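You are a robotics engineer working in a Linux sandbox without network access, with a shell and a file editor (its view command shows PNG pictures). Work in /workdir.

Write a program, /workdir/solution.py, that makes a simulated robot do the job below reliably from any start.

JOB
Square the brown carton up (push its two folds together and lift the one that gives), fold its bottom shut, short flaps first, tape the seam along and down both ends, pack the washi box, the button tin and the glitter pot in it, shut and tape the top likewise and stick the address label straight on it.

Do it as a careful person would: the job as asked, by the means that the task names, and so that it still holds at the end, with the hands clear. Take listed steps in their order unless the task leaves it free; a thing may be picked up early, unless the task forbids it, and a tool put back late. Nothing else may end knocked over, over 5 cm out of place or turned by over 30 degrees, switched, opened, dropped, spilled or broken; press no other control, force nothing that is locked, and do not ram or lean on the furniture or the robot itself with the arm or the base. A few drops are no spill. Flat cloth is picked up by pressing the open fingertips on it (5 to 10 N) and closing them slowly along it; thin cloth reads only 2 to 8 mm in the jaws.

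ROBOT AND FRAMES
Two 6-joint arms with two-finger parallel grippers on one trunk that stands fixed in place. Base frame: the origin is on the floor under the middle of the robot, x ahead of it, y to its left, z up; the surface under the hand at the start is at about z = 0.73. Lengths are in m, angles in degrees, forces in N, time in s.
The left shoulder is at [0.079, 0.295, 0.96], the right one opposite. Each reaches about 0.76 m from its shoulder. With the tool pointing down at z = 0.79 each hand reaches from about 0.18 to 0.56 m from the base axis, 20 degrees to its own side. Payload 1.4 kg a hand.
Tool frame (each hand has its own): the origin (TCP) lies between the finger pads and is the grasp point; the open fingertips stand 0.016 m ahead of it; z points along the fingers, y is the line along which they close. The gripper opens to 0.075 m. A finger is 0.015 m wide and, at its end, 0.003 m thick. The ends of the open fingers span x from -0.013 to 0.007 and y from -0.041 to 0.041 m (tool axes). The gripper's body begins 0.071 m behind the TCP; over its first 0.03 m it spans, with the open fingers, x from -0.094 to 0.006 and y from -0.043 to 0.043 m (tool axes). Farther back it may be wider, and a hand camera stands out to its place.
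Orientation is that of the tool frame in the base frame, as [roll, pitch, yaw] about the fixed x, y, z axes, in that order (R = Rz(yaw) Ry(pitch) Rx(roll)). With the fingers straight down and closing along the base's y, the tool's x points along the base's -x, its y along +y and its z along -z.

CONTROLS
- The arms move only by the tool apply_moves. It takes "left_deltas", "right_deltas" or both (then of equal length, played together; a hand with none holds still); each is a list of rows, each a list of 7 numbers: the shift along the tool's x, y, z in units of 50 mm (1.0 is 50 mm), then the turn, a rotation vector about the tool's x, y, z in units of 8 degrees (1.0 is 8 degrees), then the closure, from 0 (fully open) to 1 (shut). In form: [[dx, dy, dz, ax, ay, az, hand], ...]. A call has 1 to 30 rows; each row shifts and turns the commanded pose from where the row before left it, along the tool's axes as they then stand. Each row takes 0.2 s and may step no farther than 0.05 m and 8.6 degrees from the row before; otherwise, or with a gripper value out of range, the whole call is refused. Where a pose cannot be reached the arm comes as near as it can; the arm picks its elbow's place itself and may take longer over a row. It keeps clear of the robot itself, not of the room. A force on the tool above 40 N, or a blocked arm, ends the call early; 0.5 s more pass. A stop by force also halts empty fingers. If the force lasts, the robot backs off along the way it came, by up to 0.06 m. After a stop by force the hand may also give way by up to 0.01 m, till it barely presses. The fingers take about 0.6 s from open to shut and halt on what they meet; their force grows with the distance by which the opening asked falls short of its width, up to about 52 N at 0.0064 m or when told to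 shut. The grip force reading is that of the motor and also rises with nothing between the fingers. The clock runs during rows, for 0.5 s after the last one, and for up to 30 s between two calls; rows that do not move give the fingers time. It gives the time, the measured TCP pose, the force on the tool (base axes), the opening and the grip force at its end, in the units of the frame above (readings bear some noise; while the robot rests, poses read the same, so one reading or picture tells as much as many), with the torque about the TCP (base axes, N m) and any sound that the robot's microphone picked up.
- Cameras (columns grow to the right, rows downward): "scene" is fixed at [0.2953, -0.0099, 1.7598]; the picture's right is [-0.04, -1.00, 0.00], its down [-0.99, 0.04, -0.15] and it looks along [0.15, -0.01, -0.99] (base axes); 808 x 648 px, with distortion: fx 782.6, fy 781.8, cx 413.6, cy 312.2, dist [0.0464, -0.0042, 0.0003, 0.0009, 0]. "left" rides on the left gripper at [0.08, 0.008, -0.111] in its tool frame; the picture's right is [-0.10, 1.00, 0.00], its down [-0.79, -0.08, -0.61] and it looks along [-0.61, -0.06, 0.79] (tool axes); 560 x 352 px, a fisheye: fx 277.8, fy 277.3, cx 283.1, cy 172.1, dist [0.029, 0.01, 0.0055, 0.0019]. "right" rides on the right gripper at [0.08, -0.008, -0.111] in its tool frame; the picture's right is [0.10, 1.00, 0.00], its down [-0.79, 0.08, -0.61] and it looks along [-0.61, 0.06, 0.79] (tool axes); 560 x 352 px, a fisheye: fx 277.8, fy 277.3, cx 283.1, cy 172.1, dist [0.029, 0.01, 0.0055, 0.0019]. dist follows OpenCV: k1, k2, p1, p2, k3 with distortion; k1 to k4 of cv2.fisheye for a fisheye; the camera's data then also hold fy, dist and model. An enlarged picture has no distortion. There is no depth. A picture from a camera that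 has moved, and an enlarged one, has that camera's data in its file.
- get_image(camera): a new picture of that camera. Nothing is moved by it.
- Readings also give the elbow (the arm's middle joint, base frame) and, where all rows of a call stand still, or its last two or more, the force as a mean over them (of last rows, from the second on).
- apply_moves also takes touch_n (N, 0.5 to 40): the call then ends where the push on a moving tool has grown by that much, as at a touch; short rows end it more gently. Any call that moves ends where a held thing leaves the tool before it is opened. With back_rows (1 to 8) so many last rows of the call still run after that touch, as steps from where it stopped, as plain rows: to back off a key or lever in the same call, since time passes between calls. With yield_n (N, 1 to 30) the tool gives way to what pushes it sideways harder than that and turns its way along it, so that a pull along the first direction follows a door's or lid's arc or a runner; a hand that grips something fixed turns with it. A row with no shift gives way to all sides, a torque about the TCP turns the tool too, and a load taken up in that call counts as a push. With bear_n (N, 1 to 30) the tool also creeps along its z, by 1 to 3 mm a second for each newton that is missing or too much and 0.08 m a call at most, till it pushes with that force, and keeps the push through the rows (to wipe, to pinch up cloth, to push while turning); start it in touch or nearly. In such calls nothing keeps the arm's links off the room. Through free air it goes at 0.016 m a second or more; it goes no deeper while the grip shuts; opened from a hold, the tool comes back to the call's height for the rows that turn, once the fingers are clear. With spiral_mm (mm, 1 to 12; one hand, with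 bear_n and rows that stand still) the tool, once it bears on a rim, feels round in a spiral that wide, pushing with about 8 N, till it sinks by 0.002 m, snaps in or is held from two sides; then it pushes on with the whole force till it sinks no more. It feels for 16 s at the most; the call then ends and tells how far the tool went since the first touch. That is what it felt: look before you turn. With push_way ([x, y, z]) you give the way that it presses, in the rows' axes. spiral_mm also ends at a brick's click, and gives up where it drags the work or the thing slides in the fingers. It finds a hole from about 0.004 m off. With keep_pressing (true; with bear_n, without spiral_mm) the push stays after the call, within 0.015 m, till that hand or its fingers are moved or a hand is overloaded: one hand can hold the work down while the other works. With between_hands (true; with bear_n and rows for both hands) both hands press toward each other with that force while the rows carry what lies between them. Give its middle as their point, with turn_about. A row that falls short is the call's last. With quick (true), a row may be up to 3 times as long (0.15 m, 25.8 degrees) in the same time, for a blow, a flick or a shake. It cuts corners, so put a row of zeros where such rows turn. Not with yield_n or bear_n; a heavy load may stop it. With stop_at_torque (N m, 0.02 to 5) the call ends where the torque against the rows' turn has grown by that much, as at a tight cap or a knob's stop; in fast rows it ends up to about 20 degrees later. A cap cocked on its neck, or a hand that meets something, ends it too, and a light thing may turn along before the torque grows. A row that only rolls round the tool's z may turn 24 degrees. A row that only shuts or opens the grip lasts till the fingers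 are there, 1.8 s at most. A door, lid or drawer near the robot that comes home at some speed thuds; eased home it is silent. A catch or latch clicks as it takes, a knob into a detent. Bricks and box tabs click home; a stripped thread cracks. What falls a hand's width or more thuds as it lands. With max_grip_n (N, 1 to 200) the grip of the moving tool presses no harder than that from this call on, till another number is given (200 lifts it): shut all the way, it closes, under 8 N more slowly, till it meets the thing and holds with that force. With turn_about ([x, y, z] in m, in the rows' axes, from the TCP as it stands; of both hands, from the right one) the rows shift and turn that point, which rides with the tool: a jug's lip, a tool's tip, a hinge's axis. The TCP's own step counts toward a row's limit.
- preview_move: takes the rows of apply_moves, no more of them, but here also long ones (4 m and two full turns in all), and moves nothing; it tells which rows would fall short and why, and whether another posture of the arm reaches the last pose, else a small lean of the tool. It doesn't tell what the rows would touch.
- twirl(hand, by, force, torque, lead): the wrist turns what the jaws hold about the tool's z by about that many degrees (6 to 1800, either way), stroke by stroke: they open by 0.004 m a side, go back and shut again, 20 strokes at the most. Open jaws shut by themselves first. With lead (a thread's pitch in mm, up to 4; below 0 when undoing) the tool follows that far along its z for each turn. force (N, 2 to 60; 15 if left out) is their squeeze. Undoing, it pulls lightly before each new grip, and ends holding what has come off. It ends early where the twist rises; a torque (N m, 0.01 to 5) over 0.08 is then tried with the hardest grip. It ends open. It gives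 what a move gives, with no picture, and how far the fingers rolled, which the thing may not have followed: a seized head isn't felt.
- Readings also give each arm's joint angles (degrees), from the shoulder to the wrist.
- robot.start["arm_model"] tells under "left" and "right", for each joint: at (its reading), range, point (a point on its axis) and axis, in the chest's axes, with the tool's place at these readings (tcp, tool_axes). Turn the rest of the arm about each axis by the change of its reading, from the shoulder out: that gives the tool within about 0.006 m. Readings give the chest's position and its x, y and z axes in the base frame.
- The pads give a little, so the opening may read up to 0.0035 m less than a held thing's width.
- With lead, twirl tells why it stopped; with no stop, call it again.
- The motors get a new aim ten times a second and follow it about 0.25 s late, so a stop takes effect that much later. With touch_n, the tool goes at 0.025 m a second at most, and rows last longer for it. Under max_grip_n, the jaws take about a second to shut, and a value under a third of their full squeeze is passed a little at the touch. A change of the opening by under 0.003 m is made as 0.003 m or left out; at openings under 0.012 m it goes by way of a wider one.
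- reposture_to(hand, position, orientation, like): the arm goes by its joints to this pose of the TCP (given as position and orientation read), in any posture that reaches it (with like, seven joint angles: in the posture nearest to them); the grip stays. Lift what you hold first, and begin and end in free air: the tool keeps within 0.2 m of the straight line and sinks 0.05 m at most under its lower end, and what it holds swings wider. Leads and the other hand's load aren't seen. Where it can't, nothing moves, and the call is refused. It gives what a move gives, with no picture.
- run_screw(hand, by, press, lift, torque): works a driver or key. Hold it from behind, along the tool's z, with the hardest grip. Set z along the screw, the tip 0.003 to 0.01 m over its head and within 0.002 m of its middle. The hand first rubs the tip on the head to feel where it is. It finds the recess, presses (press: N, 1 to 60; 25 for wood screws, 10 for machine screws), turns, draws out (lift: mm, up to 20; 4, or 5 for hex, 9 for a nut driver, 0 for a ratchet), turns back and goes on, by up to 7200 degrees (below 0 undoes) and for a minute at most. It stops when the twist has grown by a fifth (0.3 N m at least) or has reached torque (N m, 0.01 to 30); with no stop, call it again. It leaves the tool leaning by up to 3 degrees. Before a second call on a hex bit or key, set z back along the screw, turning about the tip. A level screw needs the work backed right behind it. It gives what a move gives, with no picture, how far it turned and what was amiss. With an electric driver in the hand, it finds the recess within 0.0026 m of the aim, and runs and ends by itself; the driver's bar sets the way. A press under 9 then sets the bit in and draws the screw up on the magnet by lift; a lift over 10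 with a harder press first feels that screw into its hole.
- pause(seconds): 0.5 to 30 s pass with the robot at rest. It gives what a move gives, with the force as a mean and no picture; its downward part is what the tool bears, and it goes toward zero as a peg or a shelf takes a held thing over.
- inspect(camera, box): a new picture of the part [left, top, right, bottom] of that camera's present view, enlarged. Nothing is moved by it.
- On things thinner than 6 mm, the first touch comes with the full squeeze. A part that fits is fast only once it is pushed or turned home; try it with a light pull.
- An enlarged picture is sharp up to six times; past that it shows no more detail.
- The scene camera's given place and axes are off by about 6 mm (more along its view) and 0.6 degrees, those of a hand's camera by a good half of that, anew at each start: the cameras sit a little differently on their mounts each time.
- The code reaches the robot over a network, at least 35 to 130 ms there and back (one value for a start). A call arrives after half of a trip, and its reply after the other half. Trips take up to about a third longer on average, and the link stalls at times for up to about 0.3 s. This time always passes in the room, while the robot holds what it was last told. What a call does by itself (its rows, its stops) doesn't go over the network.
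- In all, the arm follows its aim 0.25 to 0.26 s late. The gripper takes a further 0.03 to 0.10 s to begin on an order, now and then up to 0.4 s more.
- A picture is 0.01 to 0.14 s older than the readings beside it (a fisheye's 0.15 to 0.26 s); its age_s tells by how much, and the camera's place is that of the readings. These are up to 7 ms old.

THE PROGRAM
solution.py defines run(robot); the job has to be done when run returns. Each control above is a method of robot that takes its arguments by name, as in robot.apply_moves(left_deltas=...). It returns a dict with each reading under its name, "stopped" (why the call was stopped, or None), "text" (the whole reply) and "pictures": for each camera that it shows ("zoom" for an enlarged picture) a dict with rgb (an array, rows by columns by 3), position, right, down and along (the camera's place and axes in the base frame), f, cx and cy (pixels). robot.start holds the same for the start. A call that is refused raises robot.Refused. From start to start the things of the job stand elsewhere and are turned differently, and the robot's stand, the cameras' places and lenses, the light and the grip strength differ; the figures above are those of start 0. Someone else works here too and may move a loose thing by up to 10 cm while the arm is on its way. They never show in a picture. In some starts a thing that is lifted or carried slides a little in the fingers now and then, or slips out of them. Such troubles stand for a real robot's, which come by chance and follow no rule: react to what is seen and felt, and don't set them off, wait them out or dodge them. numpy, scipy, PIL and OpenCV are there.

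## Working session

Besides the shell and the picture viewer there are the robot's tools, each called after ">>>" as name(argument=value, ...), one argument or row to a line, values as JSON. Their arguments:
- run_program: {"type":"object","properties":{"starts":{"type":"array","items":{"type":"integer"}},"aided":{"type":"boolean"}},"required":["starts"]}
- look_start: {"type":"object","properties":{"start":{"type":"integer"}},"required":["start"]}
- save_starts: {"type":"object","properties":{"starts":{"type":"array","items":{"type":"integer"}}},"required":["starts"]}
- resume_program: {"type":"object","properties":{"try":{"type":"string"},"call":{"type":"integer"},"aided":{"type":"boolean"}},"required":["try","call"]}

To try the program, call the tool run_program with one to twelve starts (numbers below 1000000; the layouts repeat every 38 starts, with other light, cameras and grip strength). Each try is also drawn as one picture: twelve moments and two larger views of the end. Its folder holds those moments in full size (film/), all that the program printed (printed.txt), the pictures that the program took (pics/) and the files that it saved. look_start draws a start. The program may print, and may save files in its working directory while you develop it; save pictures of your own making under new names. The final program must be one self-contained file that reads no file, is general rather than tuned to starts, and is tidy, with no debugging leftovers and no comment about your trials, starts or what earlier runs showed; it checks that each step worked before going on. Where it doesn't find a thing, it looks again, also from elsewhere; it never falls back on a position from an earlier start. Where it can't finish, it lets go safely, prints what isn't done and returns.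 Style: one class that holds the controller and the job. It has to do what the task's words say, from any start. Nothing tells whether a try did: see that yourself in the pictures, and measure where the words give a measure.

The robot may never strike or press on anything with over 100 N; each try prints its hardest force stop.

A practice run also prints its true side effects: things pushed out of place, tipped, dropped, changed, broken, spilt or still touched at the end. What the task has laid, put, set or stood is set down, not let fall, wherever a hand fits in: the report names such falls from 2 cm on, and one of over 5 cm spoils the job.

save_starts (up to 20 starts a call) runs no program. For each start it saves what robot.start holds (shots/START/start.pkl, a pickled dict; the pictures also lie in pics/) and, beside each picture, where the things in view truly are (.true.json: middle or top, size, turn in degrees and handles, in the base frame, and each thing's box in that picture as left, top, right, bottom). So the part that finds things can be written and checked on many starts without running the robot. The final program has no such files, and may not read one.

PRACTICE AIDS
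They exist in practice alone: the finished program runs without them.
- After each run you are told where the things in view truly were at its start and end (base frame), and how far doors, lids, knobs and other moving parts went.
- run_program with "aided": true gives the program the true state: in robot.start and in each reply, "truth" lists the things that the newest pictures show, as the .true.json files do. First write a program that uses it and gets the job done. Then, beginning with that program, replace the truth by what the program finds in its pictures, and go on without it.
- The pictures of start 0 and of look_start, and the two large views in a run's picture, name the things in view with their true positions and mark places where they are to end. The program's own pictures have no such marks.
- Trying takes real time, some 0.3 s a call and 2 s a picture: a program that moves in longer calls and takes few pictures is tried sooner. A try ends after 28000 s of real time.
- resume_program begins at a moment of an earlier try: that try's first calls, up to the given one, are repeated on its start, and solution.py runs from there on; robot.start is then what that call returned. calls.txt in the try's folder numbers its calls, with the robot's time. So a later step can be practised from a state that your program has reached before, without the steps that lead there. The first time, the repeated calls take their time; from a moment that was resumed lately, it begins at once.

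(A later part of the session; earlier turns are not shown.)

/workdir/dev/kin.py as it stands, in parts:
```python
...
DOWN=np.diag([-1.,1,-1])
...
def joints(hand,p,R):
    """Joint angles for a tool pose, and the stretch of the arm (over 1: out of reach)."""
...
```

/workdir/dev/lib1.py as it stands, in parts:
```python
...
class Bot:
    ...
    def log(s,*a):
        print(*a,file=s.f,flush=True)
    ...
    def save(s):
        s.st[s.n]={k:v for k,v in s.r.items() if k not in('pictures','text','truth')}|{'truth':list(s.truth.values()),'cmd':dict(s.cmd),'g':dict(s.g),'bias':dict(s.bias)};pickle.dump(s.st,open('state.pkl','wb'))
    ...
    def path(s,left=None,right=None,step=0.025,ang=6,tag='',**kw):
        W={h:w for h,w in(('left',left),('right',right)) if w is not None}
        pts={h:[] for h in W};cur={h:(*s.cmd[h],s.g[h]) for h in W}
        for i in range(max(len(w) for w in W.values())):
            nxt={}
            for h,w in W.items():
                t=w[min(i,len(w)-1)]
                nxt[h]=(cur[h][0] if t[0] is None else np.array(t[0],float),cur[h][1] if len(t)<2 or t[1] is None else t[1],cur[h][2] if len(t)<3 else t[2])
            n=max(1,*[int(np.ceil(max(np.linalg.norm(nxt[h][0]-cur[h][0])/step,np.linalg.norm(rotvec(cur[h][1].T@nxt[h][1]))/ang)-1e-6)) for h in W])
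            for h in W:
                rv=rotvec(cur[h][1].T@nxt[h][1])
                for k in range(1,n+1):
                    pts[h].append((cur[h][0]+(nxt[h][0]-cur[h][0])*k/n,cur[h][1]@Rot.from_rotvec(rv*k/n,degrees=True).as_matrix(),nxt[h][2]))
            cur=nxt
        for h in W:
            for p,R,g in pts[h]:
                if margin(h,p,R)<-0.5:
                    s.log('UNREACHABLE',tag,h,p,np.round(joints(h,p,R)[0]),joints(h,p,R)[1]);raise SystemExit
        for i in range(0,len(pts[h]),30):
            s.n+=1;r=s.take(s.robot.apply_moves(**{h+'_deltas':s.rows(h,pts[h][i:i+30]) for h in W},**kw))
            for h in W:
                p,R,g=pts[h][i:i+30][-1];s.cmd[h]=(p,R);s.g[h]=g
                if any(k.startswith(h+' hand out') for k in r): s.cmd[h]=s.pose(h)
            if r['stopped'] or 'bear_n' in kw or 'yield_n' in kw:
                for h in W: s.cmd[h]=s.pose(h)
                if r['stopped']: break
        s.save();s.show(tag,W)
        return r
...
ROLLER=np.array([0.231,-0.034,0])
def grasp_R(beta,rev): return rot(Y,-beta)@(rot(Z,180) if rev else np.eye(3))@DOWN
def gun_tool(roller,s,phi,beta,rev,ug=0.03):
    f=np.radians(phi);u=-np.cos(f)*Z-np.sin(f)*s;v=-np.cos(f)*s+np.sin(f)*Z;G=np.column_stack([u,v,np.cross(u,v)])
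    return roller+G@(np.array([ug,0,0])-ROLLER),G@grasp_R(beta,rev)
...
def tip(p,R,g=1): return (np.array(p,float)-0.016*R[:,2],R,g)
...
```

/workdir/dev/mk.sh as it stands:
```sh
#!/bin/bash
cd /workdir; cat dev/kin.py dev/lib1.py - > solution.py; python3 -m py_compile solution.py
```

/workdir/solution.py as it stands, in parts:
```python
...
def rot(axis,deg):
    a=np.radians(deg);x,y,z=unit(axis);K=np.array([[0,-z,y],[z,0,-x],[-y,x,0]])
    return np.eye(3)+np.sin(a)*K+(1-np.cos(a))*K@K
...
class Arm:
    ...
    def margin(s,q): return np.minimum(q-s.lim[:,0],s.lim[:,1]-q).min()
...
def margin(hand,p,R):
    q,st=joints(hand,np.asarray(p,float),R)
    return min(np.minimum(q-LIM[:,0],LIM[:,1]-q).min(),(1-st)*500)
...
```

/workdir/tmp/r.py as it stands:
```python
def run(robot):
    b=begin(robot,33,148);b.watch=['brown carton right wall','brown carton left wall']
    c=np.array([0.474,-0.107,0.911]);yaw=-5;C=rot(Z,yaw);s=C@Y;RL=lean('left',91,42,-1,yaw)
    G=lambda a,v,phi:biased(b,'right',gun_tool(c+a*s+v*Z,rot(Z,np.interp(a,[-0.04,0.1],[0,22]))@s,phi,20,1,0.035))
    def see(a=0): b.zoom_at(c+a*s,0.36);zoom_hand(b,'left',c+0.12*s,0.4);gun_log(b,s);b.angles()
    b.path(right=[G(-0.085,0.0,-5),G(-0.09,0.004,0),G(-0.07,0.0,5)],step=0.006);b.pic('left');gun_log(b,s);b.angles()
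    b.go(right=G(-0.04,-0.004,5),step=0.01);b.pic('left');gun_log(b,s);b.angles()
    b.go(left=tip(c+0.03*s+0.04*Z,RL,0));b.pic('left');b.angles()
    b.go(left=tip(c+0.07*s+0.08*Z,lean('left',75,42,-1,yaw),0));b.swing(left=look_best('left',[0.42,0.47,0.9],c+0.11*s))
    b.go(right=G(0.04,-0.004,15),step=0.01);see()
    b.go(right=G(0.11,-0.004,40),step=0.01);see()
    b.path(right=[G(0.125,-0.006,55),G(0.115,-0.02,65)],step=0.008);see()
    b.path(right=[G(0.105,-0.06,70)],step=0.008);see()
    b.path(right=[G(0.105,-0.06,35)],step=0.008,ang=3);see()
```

>>> resume_program(
  try="022_start22",
  call=79,
  aided=true,
)

```text
start 22: the program ran to its end; ended at 137 s after 1 calls; force stops 0; side effects: none; picture: runs/038_start22/film.png
truly, at the start (base frame, m): brown carton middle [0.484, -0.094, 0.732], turned -91.0 degrees; washi box middle [0.57, 0.227, 0.75], turned -108.0 degrees; brown carton inside top [0.442, -0.094, 0.813], turned -91.0 degrees; button tin middle [0.664, 0.248, 0.752], turned -95.0 degrees; glitter pot middle [0.641, 0.162, 0.761], turned -105.0 degrees; address label middle [0.765, 0.175, 0.811], turned -105.0 degrees; brown carton left bottom flap middle [0.4, -0.063, 0.738], turned to 0.0 degrees (shut 90.0, open 0.0); brown carton front bottom flap middle [0.395, -0.093, 0.732], turned to 0.0 degrees (shut 90.0, open 0.0); brown carton back bottom flap middle [0.393, -0.253, 0.741], turned to 0.0 degrees (shut 90.0, open 0.0); brown carton left wall middle [0.485, -0.064, 0.738], turned to 2.0 degrees (shut 90.0, open 0.0); brown carton back wall middle [0.482, -0.254, 0.741], turned to 178.0 degrees (shut 90.0, open 0.0); brown carton left top flap middle [0.57, -0.065, 0.738], turned to 0.0 degrees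 (shut 90.0, open 0.0); brown carton front top flap middle [0.573, -0.095, 0.732], turned to 0.0 degrees (shut 90.0, open 0.0); brown carton back top flap middle [0.571, -0.255, 0.741], turned to 0.0 degrees (shut 90.0, open 0.0)
truly, at the end (base frame, m): brown carton middle [0.359, -0.11, 0.859], turned -88.0 degrees; washi box middle [0.57, 0.227, 0.75], turned -108.0 degrees; brown carton inside top [0.441, -0.108, 0.901], turned -88.0 degrees; button tin middle [0.664, 0.248, 0.752], turned -95.0 degrees; glitter pot middle [0.641, 0.162, 0.761], turned -105.0 degrees; address label middle [0.765, 0.175, 0.811], turned -105.0 degrees; brown carton left bottom flap middle [0.438, -0.036, 0.918], turned to 68.0 degrees (shut 90.0, open 0.0); brown carton right bottom flap middle [0.444, -0.185, 0.92], turned to 65.1 degrees (shut 90.0, open 0.0); brown carton left wall middle [0.438, 0.001, 0.859], turned to 88.0 degrees (shut 90.0, open 0.0); brown carton right wall middle [0.444, -0.222, 0.859], turned to 88.0 degrees (shut 90.0, open 0.0); brown carton front bottom flap middle [0.36, -0.11, 0.948], turned to 1.1 degrees (shut 90.0, open 0.0); brown carton back bottom flap middle [0.522, -0.111, 0.948], turned to 1.5 degrees (shut 90.0, open 0.0); brown carton back wall middle [0.523, -0.111, 0.859], turned to 92.0 degrees (shut 90.0, open 0.0); brown carton left top flap middle [0.438, 0.001, 0.774], turned to 0.5 degrees (shut 90.0, open 0.0); brown carton right top flap middle [0.444, -0.222, 0.774], turned to 0.0 degrees (shut 90.0, open 0.0); brown carton front top flap middle [0.359, -0.11, 0.77], turned to -0.3 degrees (shut 90.0, open 0.0)
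truly, parts that move: brown carton left bottom flap turns from 90 (shut) to 0 (open) degrees: 0 at the start, 0 to 131.4 on the way, 68 at the end; brown carton front bottom flap turns from 90 (shut) to 0 (open) degrees: 0 at the start, 0 to 1.3 on the way, 1.1 at the end; brown carton back bottom flap turns from 90 (shut) to 0 (open) degrees: 0 at the start, -39.4 to 15.6 on the way, 1.5 at the end; brown carton left wall turns from 90 (shut) to 0 (open) degrees: 2 at the start, 2 to 135 on the way, 88 at the end; brown carton back wall turns from 90 (shut) to 0 (open) degrees: 178 at the start, 45 to 178 on the way, 92 at the end; brown carton left top flap turns from 90 (shut) to 0 (open) degrees: 0 at the start, 0 to 0.5 on the way, 0.5 at the end; brown carton front top flap turns from 90 (shut) to 0 (open) degrees: 0 at the start, -0.3 to 9.9 on the way, -0.3 at the end; brown carton back top flap turns from 90 (shut) to 0 (open) degrees: 0 at the start, 0 to 3.1 on the way, 1.8 at the end
```

```bash
cd /workdir; dev/lg 70 150
```

```text
runs/038_start22
       wall 88 B(l,r,f,b) [68, 65, 1, 2] T [0, -999, 0, 2] ([0.444, -0.222, 0.859], None, None)
UNREACHABLE  right [ 0.4436 -0.202   1.0129] [13. 38. 46. 92. 91. 13.] 0.9613178968065798
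```

```bash
cd /workdir; cat >> dev/lib1.py <<'E'
TURNS=[rot(a,2*k) for a in(X,Y,Z,X+Y,X-Y,X+Z,X-Z,Y+Z,Y-Z) for k in(1,-1)]
def ease(h,p,R,need=3):
    t=p+0.016*R[:,2]
    for i in range(30):
        if margin(h,t-0.016*R[:,2],R)>=need: break
        R=max((Q@R for Q in TURNS),key=lambda Q:margin(h,t-0.016*Q[:,2],Q))
    return t-0.016*R[:,2],R,i*2
E
python3 - <<'E'
s=open('/workdir/dev/lib1.py').read()
s=s.replace("            n=max(1,*[int(np.ceil(max(np.linalg.norm(nxt","                p,R,k=ease(h,*nxt[h][:2]);nxt[h]=(p,R,nxt[h][2])\n                if k>2: s.log('   eased',h,k)\n            n=max(1,*[int(np.ceil(max(np.linalg.norm(nxt")
open('/workdir/dev/lib1.py','w').write(s)
E
sed -n '/^def run/,$p' solution.py > tmp/r.py; dev/mk.sh < tmp/r.py; python3 dev/dry.py
```

```text
dry ok
```

>>> resume_program(
  try="022_start22",
  call=79,
  aided=true,
)

```text
start 22: the program ran to its end; ended at 150 s after 13 calls; force stops 0; side effects: none; picture: runs/039_start22/film.png
truly, at the start (base frame, m): brown carton middle [0.484, -0.094, 0.732], turned -91.0 degrees; washi box middle [0.57, 0.227, 0.75], turned -108.0 degrees; brown carton inside top [0.442, -0.094, 0.813], turned -91.0 degrees; button tin middle [0.664, 0.248, 0.752], turned -95.0 degrees; glitter pot middle [0.641, 0.162, 0.761], turned -105.0 degrees; address label middle [0.765, 0.175, 0.811], turned -105.0 degrees; brown carton left bottom flap middle [0.4, -0.063, 0.738], turned to 0.0 degrees (shut 90.0, open 0.0); brown carton front bottom flap middle [0.395, -0.093, 0.732], turned to 0.0 degrees (shut 90.0, open 0.0); brown carton back bottom flap middle [0.393, -0.253, 0.741], turned to 0.0 degrees (shut 90.0, open 0.0); brown carton left wall middle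 [0.485, -0.064, 0.738], turned to 2.0 degrees (shut 90.0, open 0.0); brown carton back wall middle [0.482, -0.254, 0.741], turned to 178.0 degrees (shut 90.0, open 0.0); brown carton left top flap middle [0.57, -0.065, 0.738], turned to 0.0 degrees (shut 90.0, open 0.0); brown carton front top flap middle [0.573, -0.095, 0.732], turned to 0.0 degrees (shut 90.0, open 0.0); brown carton back top flap middle [0.571, -0.255, 0.741], turned to 0.0 degrees (shut 90.0, open 0.0)
truly, at the end (base frame, m): brown carton middle [0.378, -0.118, 0.859], turned -91.0 degrees; washi box middle [0.57, 0.227, 0.75], turned -108.0 degrees; brown carton inside top [0.46, -0.12, 0.901], turned -91.0 degrees; button tin middle [0.664, 0.248, 0.752], turned -95.0 degrees; glitter pot middle [0.641, 0.162, 0.761], turned -105.0 degrees; address label middle [0.765, 0.175, 0.811], turned -105.0 degrees; brown carton right bottom flap middle [0.46, -0.194, 0.907], turned to 85.3 degrees (shut 90.0, open 0.0); brown carton left bottom flap middle [0.46, -0.049, 0.919], turned to 67.4 degrees (shut 90.0, open 0.0); brown carton front bottom flap middle [0.378, -0.118, 0.948], turned to -0.3 degrees (shut 90.0, open 0.0); brown carton left wall middle [0.462, -0.011, 0.859], turned to 87.7 degrees (shut 90.0, open 0.0); brown carton back bottom flap middle [0.541, -0.128, 0.948], turned to 0.7 degrees (shut 90.0, open 0.0); brown carton right wall middle [0.457, -0.235, 0.859], turned to 87.7 degrees (shut 90.0, open 0.0); brown carton back wall middle [0.541, -0.128, 0.859], turned to 92.3 degrees (shut 90.0, open 0.0); brown carton left top flap middle [0.462, -0.012, 0.774], turned to 1.3 degrees (shut 90.0, open 0.0); brown carton right top flap middle [0.457, -0.236, 0.774], turned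 to -1.4 degrees (shut 90.0, open 0.0); brown carton front top flap middle [0.379, -0.118, 0.77], turned to 1.2 degrees (shut 90.0, open 0.0)
truly, parts that move: brown carton left bottom flap turns from 90 (shut) to 0 (open) degrees: 0 at the start, 0 to 68 on the way, 67.4 at the end; brown carton front bottom flap turns from 90 (shut) to 0 (open) degrees: 0 at the start, -0.3 to 1.1 on the way, -0.3 at the end; brown carton back bottom flap turns from 90 (shut) to 0 (open) degrees: 0 at the start, 0 to 12.4 on the way, 0.7 at the end; brown carton left wall turns from 90 (shut) to 0 (open) degrees: 2 at the start, 2 to 92.1 on the way, 87.7 at the end; brown carton back wall turns from 90 (shut) to 0 (open) degrees: 178 at the start, 87.9 to 178 on the way, 92.3 at the end; brown carton left top flap turns from 90 (shut) to 0 (open) degrees: 0 at the start, 0 to 1.3 on the way, 1.3 at the end; brown carton front top flap turns from 90 (shut) to 0 (open) degrees: 0 at the start, -1.5 to 3.8 on the way, 1.2 at the end; brown carton back top flap turns from 90 (shut) to 0 (open) degrees: 0 at the start, 0 to 16.6 on the way, 4 at the end
```

```bash
cd /workdir; dev/lg 70 150
```

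```text
runs/039_start22
       wall 88 B(l,r,f,b) [68, 65, 1, 2] T [0, 0, 0, -999] ([0.444, -0.222, 0.859], None, None)
   eased right 4
 81 138.4  r  [ 446 -196 1015] e [3 6 2] [ 2 -1  2] F [-4 -1 -3] o 0.0637 q [14, 31, 56, 82, 90, 12] 
 82 139.4 trim r  [ 441 -204  984] e [0 4 3] [1 0 1] F [-1  0  1] o 0.0637 q [13, 35, 57, 84, 92, 14] 
       wall 88 B(l,r,f,b) [68, 65, 1, 2] T [0, 0, 0, -999] ([0.444, -0.222, 0.859], None, None)
 83 141.0  r  [ 434 -204  930] e [-7  4  9] [1 1 1] F [ 0  1 15] o 0.0635 q [14, 33, 72, 72, 92, 14] 
       wall 88 B(l,r,f,b) [68, 78, 1, 2] T [0, 0, 0, -999] ([0.445, -0.222, 0.859], None, None)
 84 142.2  r  [ 460 -198  905] e [19 10 14] [ 3 -6  1] F [-1 -3 25] o 0.0634 q [13, 34, 77, 60, 92, 15] 
       wall 88 B(l,r,f,b) [68, 100, 0, 12] T [0, -1, -2, 17] ([0.475, -0.219, 0.86], None, None)
 85 143.3  r  [ 441 -201  872] e [0 7 6] [2 0 0] F [1 1 7] o 0.0638 q [14, 36, 82, 59, 91, 15] 
       wall 88 B(l,r,f,b) [68, 134, 0, 2] T [0, -1, 2, 4] ([0.453, -0.22, 0.859], None, None)
 86 144.2  r  [ 434 -208  870] e [-7  8  4] [2 1 0] F [0 1 4] o 0.049 q [13, 36, 83, 60, 91, 15] 
       wall 88 B(l,r,f,b) [68, 140, 0, 2] T [0, -1, 3, 4] ([0.449, -0.229, 0.859], None, None)
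 87 145.0  r  [ 432 -215  870] e [-8  9  4] [2 1 0] F [5 2 7] o 0.0346 q [12, 35, 84, 59, 91, 14] 
       wall 90 B(l,r,f,b) [68, 151, 0, 2] T [0, -1, 4, 4] ([0.449, -0.229, 0.859], None, None)
 88 145.8  r  [ 432 -217  870] e [-8  7  4] [2 1 0] F [-2  1  2] o 0.0206 q [12, 35, 84, 59, 91, 13] 
       wall 92 B(l,r,f,b) [68, 162, 0, 1] T [0, -1, 4, 4] ([0.449, -0.225, 0.859], None, None)
 90 147.2  r  [ 438 -203  874] e [-2  5  3] [1 0 1] F [-6 -1  0] o 0.0637 q [14, 36, 82, 60, 92, 14] 
   eased right 4
 91 150.2  r  [ 438 -204 1001] e [-1  4  0] [1 0 1] F [-1 -1 -3] o 0.0636 q [14, 31, 59, 83, 93, 14] 
       wall 88 B(l,r,f,b) [67, 85, 0, 1] T [1, -1, 1, 4] ([0.457, -0.235, 0.859], None, None)
```

```bash
cd /workdir
cat > dev/geo.py <<'E'
exec(open('/workdir/dev/kin.py').read());exec(open('/workdir/dev/lib1.py').read())
def seg(a,b,r,n=8): return [(a+(b-a)*k/n,r) for k in range(n+1)]
def hand_pts(p,R,g=1):
    w=0.0375*(1-g);S=[]
    for m in(1,-1):
        t=np.array([0,m*(w+0.002),0.012])
        S+=seg(t,np.array([0,m*(w+0.012),-0.06]),0.008,4)+seg(t,np.array([-0.086,m*(w+0.012),-0.064]),0.008,6)
        S+=seg(np.array([-0.008,m*0.03,-0.085]),np.array([-0.08,m*0.03,-0.085]),0.016,3)
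    S+=seg(np.array([-0.044,0,-0.1]),np.array([-0.044,0,-0.166]),0.04,2)+seg(np.array([0,0,-0.125]),np.array([0.07,0,-0.12]),0.008,4)+[(np.array([0.088,0,-0.12]),0.02)]
    return [(p+R@c,r) for c,r in S]
def arm_pts(h,p,R,g=1):
    q=np.radians(joints(h,p,R)[0]);m=1 if h=='right' else -1;A=rot(Z,np.degrees(m*q[0]));S=np.array([0.06,-0.3*m,0.96])
    j2=S+A@[0.02,0,0];el=j2+A@[0.264*np.sin(q[1]),0,0.264*np.cos(q[1])];e=q[1]+q[2]-0.24018
    j4=el+A@[0.25224*np.sin(e),0,0.25224*np.cos(e)];j5=p-0.1664*R[:,2]-0.044*R[:,0]
    return seg(j2,el,0.045)+seg(el,j4,0.042)+seg(j4,j5,0.042,2)+hand_pts(p,R,g)
def gun_pts(p,R,beta=20,rev=1,ug=0.035):
    G=R@grasp_R(beta,rev).T;o=p-G@[ug,0,0]
    S=seg(np.array([-0.05,0,0]),np.array([0.06,0,0]),0.02,5)+[(np.array([0.126+0.03*np.cos(k),0.027+0.03*np.sin(k),0]),0.03) for k in np.arange(8)*np.pi/4]+seg(np.array([0.17,0,0]),ROLLER,0.024,3)
    return [(o+G@c,r) for c,r in S]
def gap(A,B):
    a=np.array([c for c,r in A]);b=np.array([c for c,r in B])
    return (np.linalg.norm(a[:,None]-b[None],axis=2)-np.array([r for c,r in A])[:,None]-np.array([r for c,r in B])[None]).min()
E
cat > tmp/s1.py <<'E'
exec(open('dev/geo.py').read())
import itertools
for top in(0.911,0.831):
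  for c,yaw in(((0.44,-0.14),10),((0.44,-0.14),20),((0.44,-0.14),30),((0.48,-0.14),20),((0.40,-0.16),20),((0.44,-0.2),20)):
    c=np.array([*c,top]);C=rot(Z,yaw);s=C@Y;n=C@X
    B=[]
    for a,v,ph in((0.125,0.0,75),(0.12,-0.05,75)):
        p,R=gun_tool(c+a*s+v*Z,s,ph,20,1,0.035);B+=arm_pts('right',p,R,0.7)+gun_pts(p,R)
    res=[]
    for a,u,ts,tn,ro in itertools.product((-0.03,0,0.03,0.06),(0,0.04),(0,15,30),(-15,0,15,30,45),range(-120,121,30)):
        R=C@rot(X,-ts)@rot(Y,tn)@rot(Z,ro)@DOWN;p=tip(c+a*s+u*n,R)[0];m=min(margin('left',p,R),margin('left',p+0.03*Z,R))
        if m>5: res.append((round(gap(arm_pts('left',p,R),B)*1000),round(m),a,u,ts,tn,ro))
    res.sort(reverse=True);print(top,c[:2],yaw,res[:3])
E
python3 tmp/s1.py
```

```text
0.911 [ 0.44 -0.14] 10 [(3, 45, 0.06, 0, 30, -15, -30), (1, 43, 0.06, 0, 30, -15, -60), (-4, 45, 0.06, 0.04, 30, -15, -120)]
0.911 [ 0.44 -0.14] 20 [(-4, 47, 0.06, 0, 30, -15, -30), (-6, 48, 0.06, 0.04, 30, -15, 0), (-8, 20, 0.03, 0, 30, -15, 30)]
0.911 [ 0.44 -0.14] 30 [(16, 43, 0.06, 0, 30, -15, -60), (16, 41, 0.06, 0.04, 30, 0, 0), (15, 46, 0.06, 0.04, 30, -15, -30)]
0.911 [ 0.48 -0.14] 20 [(3, 41, 0.06, 0, 30, -15, -30), (-1, 33, 0.06, 0, 30, -15, -60), (-4, 38, 0.06, 0.04, 30, -15, 0)]
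0.911 [ 0.4  -0.16] 20 [(2, 51, 0.06, 0.04, 30, -15, 0), (2, 27, 0.06, 0.04, 30, 0, 30), (0, 48, 0.06, 0, 30, -15, -30)]
0.911 [ 0.44 -0.2 ] 20 [(8, 24, 0.06, 0.04, 30, 0, 30), (5, 28, 0.06, 0, 30, -15, -30), (2, 32, 0.06, 0.04, 30, -15, 0)]
0.831 [ 0.44 -0.14] 10 [(27, 57, 0.03, 0, 30, -15, -30), (25, 56, 0.03, 0, 30, -15, -60), (21, 39, 0.06, 0, 15, -15, 0)]
0.831 [ 0.44 -0.14] 20 [(27, 59, 0.03, 0, 30, -15, -30), (24, 56, 0.03, 0, 30, -15, -60), (21, 54, 0.03, 0.04, 30, -15, 0)]
0.831 [ 0.44 -0.14] 30 [(40, 48, 0.03, 0.04, 30, 0, 0), (39, 57, 0.03, 0.04, 30, -15, -30), (38, 43, 0, 0.04, 30, -15, 0)]
0.831 [ 0.48 -0.14] 20 [(34, 46, 0.03, 0, 30, -15, -30), (31, 37, 0.03, 0, 30, -15, -60), (27, 37, 0, 0, 30, -15, 0)]
0.831 [ 0.4  -0.16] 20 [(26, 25, 0.03, 0.04, 30, 0, 30), (25, 61, 0.03, 0, 30, -15, -30), (25, 34, 0.06, 0.04, 30, 15, 30)]
0.831 [ 0.44 -0.2 ] 20 [(34, 30, 0.03, 0, 30, -15, -30), (29, 24, 0.03, 0.04, 30, 0, 30), (28, 19, 0.03, 0, 30, -15, -60)]
```

```bash
cd /workdir; cat > tmp/s1.py <<'E'
exec(open('dev/geo.py').read())
import itertools
for top in(0.911,):
  for c,yaw in(((0.44,-0.14),15),((0.44,-0.14),30),((0.44,-0.2),15),((0.44,-0.2),30),((0.46,-0.14),45),((0.5,-0.14),45),((0.5,-0.14),60)):
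   for ph in(60,90):
    c=np.array([*c[:2],top]);C=rot(Z,yaw);s=C@Y;n=C@X
    B=[];Bg=[];mr=99
    for a,v in((0.125,-0.01),(0.12,-0.05)):
        p,R=gun_tool(c+a*s+v*Z,s,ph,20,1,0.035);B+=arm_pts('right',p,R,0.7);Bg+=gun_pts(p,R);mr=min(mr,margin('right',p,R))
    res=[]
    for a,u,ts,tn,ro in itertools.product((0,0.03,0.06,0.09),(0,0.05),(15,30,45),(-30,-15,0,15,30,45),range(-120,121,30)):
        R=C@rot(X,-ts)@rot(Y,tn)@rot(Z,ro)@DOWN;p=tip(c+a*s+u*n,R)[0];m=min(margin('left',p,R),margin('left',p+0.03*Z,R))
        if m>5 and min(q[2]-r for q,r in hand_pts(p,R))>top-0.006:
            A=arm_pts('left',p,R);g1,g2=gap(A,B),gap(A,Bg);res.append((round(min(g1,g2)*1000),round(g1*1000),round(g2*1000),round(m),a,u,ts,tn,ro))
    res.sort(reverse=True);print(c[:2],yaw,ph,round(mr),res[:2],joints('right',p,R)[0].round() if 0 else '')
E
python3 tmp/s1.py
```

```text
[ 0.44 -0.14] 15 60 16 [(-17, -17, -14, 56, 0.06, 0.05, 30, -30, -30), (-18, -8, -18, 52, 0.09, 0.05, 45, 0, -60)] 
[ 0.44 -0.14] 15 90 7 [(42, 42, 51, 54, 0.03, 0, 30, -30, -30), (40, 40, 53, 51, 0.03, 0, 30, -30, -60)] 
[ 0.44 -0.14] 30 60 23 [(16, 20, 16, 10, 0.09, 0.05, 30, 30, 60), (14, 14, 14, 28, 0.06, 0.05, 30, 15, 30)] 
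[ 0.44 -0.14] 30 90 14 [(44, 44, 49, 53, 0.03, 0.05, 45, 15, -120), (44, 44, 46, 44, 0.03, 0.05, 30, -15, 0)] 
[ 0.44 -0.2 ] 15 60 18 [(-17, -17, -11, 28, 0.06, 0.05, 45, 0, -90), (-18, -18, -18, 66, 0.06, 0, 45, -15, -90)] 
[ 0.44 -0.2 ] 15 90 9 [(47, 47, 51, 22, 0.03, 0, 30, -30, -30), (42, 42, 42, 18, 0.03, 0, 30, -15, 0)] 
[ 0.44 -0.2 ] 30 60 25 [(9, 15, 9, 38, 0.06, 0.05, 45, 15, -90), (8, 30, 8, 10, 0.09, 0.05, 30, 30, 30)] 
[ 0.44 -0.2 ] 30 90 6 [(51, 54, 51, 15, 0.03, 0.05, 30, 0, 30), (49, 59, 49, 28, 0.03, 0.05, 45, 15, -120)] 
[ 0.46 -0.14] 45 60 35 [(44, 82, 44, 18, 0.06, 0.05, 30, 30, 30), (43, 71, 43, 17, 0.03, 0.05, 30, 30, 30)] 
[ 0.46 -0.14] 45 90 -1 [(75, 76, 75, 9, 0, 0.05, 30, 15, 30), (72, 81, 72, 17, 0.03, 0.05, 30, 30, 30)] 
[ 0.5  -0.14] 45 60 40 [(41, 67, 41, 20, 0.06, 0.05, 30, 30, 30), (28, 53, 28, 12, 0.03, 0.05, 30, 15, 30)] 
[ 0.5  -0.14] 45 90 0 [(66, 79, 66, 12, 0.03, 0.05, 30, 15, 30), (64, 67, 64, 6, 0, 0.05, 30, 0, 30)] 
[ 0.5  -0.14] 60 60 18 [(54, 104, 54, 9, 0.03, 0.05, 30, 30, -120), (47, 89, 47, 15, 0, 0.05, 30, 0, 0)] 
[ 0.5  -0.14] 60 90 -24 [(85, 157, 85, 18, 0, 0.05, 30, 15, 0), (72, 153, 72, 9, 0.03, 0.05, 30, 30, -120)] 
```

```bash
cd /workdir
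python3 - <<'E'
from PIL import Image,ImageDraw
import glob
W=Image.new('RGB',(6*300,4*240))
for k,i in enumerate(range(0,24)):
    f=sorted(glob.glob(f'/workdir/shots/{i}/pics/*scene.png'))[0]
    im=Image.open(f).convert('RGB').resize((300,240),Image.LANCZOS);ImageDraw.Draw(im).text((3,3),str(i),fill=(255,255,0));W.paste(im,(k%6*300,k//6*240))
W.save('/workdir/tmp/m.png')
E
```

```text
(no output)
```

View /workdir/tmp/m.png

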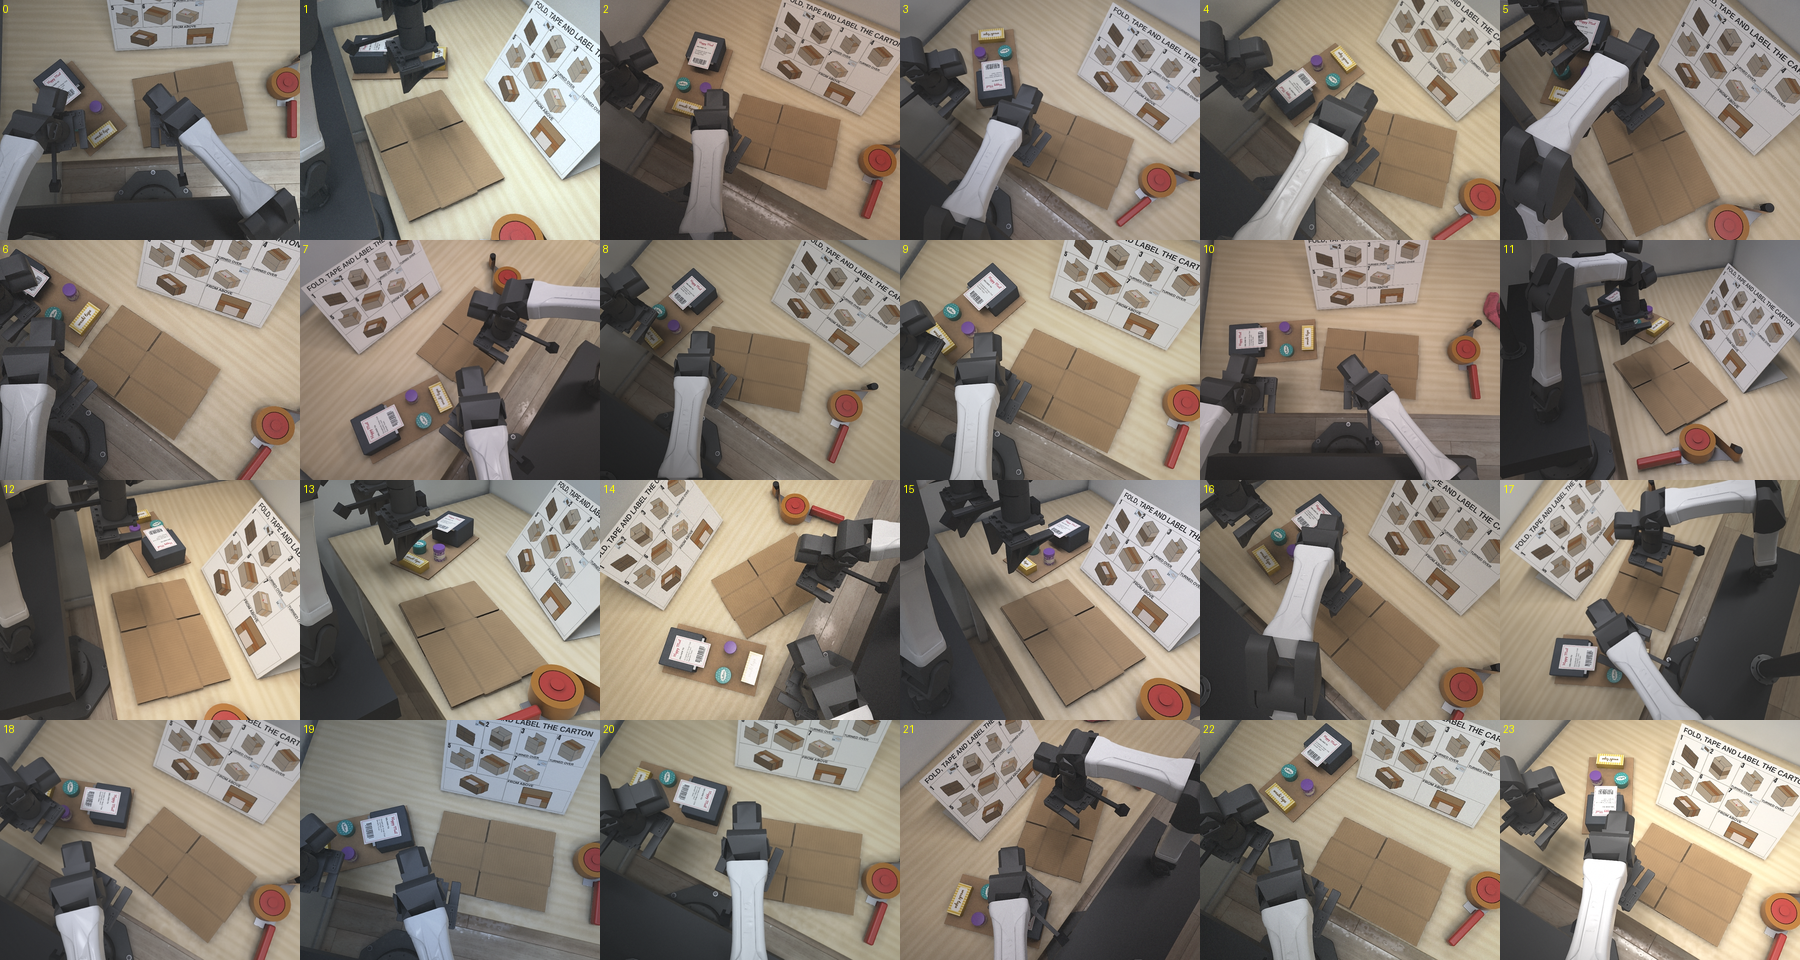

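```bash
cd /workdir; ls dev runs | head -80; cat dev/kin.py
```

```text
dev:
aik.py
cam.py
dry.py
geo.py
kin.py
lay.py
lg
lib0.py
lib1.py
mk.sh
mont.py

runs:
003_start30
004_start30
005_start2
006_start33
007_start33
008_start33
009_start33
010_start15
011_start26
012_start26
013_start26
014_start26
015_start22
016_start22
017_start22
018_start22
019_start22
020_start22
021_start22
022_start22
023_start22
024_start22
025_start22
026_start22
027_start22
028_start22
029_start22
030_start22
031_start22
032_start22
033_start22
034_start22
035_start22
036_start22
037_start22
038_start22
039_start22
import numpy as np
from scipy.spatial.transform import Rotation as Rot
np.set_printoptions(precision=4,suppress=True,linewidth=200)
X,Y,Z=np.eye(3)
def unit(v):
    v=np.asarray(v,float); return v/np.linalg.norm(v)
def rot(axis,deg):
    a=np.radians(deg);x,y,z=unit(axis);K=np.array([[0,-z,y],[z,0,-x],[-y,x,0]])
    return np.eye(3)+np.sin(a)*K+(1-np.cos(a))*K@K
def rpy(o): return Rot.from_euler('xyz',o,degrees=True).as_matrix()
def rotvec(R): return Rot.from_matrix(R).as_rotvec(degrees=True)
DOWN=np.diag([-1.,1,-1])
def frame(z,x=None,y=None):
    z=unit(z)
    if x is not None:
        x=unit(x-z*np.dot(x,z));y=np.cross(z,x)
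    else:
        y=unit(y-z*np.dot(y,z));x=np.cross(y,z)
    return np.column_stack([x,y,z])
class Arm:
    def __init__(s,model,chest=(0,0,0.96)):
        k=[0,1,3,4,5,6]
        s.q0=np.array(model['at'])[k];s.lim=np.array(model['range'])[k]
        s.pt=np.array(model['point'])[k]+chest;s.ax=np.array([unit(model['axis'][i]) for i in k])
        s.tcp=np.array(model['tcp'])+chest
        u,_,v=np.linalg.svd(np.array(model['tool_axes']).T);s.R0=u@v
    def fk(s,q,full=False):
        R=np.eye(3);t=np.zeros(3);P=[];A=[]
        for i in range(6):
            P.append(R@s.pt[i]+t);A.append(R@s.ax[i])
            Q=rot(s.ax[i],q[i]-s.q0[i]);t=t+R@(s.pt[i]-Q@s.pt[i]);R=R@Q
        if full: return R@s.tcp+t,R@s.R0,np.array(P),np.array(A)
        return R@s.tcp+t,R@s.R0
    def ik(s,p,R,q=None,it=40):
        q=(s.q0 if q is None else np.array(q,float)).copy()
        for _ in range(it):
            p1,R1,P,A=s.fk(q,True)
            e=np.r_[p-p1,0.2*np.radians(rotvec(R@R1.T))]
            if np.linalg.norm(e)<2e-4: break
            J=np.vstack([np.cross(A,p1-P).T,0.2*A.T])
            d=np.degrees(J.T@np.linalg.solve(J@J.T+1e-4*np.eye(6),e))
            d*=min(1,25/max(1e-9,abs(d).max()))
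            q=np.clip(q+d,s.lim[:,0],s.lim[:,1])
        return q,np.linalg.norm(e)
    def margin(s,q): return np.minimum(q-s.lim[:,0],s.lim[:,1]-q).min()
LIM=np.array([[-148,173],[-88,118],[2,175],[-88,88],[2,178],[-118,118]],float)
def joints(hand,p,R):
    """Joint angles for a tool pose, and the stretch of the arm (over 1: out of reach)."""
    m=1 if hand=='right' else -1
    w=p-0.1664*R[:,2]-0.044*R[:,0]-[0.06,-0.3*m,0.96]
    az=np.arctan2(w[1],w[0]);c,s=np.cos(az),np.sin(az)
    A=np.array([[c,s,0],[-s,c,0],[0,0,1]])@R
    pitch=np.arctan2(-A[2,2],A[0,2]);yaw=np.arcsin(np.clip(A[1,2],-1,1))
    r,h=np.hypot(w[0],w[1])-0.02-0.074*np.cos(pitch),w[2]+0.074*np.sin(pitch)
    a,b,d=0.264,0.25224,np.hypot(r,h)
    q2=np.pi/2-np.arctan2(h,r)-np.arccos(np.clip((a*a+d*d-b*b)/(2*a*d),-1,1))
    q3=np.pi-np.arccos(np.clip((a*a+b*b-d*d)/(2*a*b),-1,1))+0.24018
    up=np.array([np.sin(pitch),0,np.cos(pitch)])
    q6=np.arctan2(-up@A[:,1]*-1,-up@A[:,0])
    q=np.degrees([az*m,q2,q3,pitch-q2-q3+np.pi/2,np.pi/2-m*yaw,m*q6])
    return q,d/(a+b)
def margin(hand,p,R):
    q,st=joints(hand,np.asarray(p,float),R)
    return min(np.minimum(q-LIM[:,0],LIM[:,1]-q).min(),(1-st)*500)
def fk(hand,q):
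    m=1 if hand=='right' else -1
    q=np.radians(q);pitch=q[1]+q[2]+q[3]-np.pi/2;yaw=m*(np.pi/2-q[4]);roll=m*q[5];e=q[1]+q[2]-0.24018
    d=np.array([np.cos(pitch),0,-np.sin(pitch)]);up=np.array([np.sin(pitch),0,np.cos(pitch)])
    z=np.cos(yaw)*d+np.sin(yaw)*Y;side=np.cross(up,z)
    A=rot(Z,np.degrees(m*q[0]));R=A@np.column_stack([np.sin(roll)*side-np.cos(roll)*up,np.sin(roll)*up+np.cos(roll)*side,z])
    w=np.array([0.02+0.264*np.sin(q[1])+0.25224*np.sin(e),0,0.264*np.cos(q[1])+0.25224*np.cos(e)])+0.074*d
    return A@w+[0.06,-0.3*m,0.96]+0.1664*R[:,2]+0.044*R[:,0],R
```

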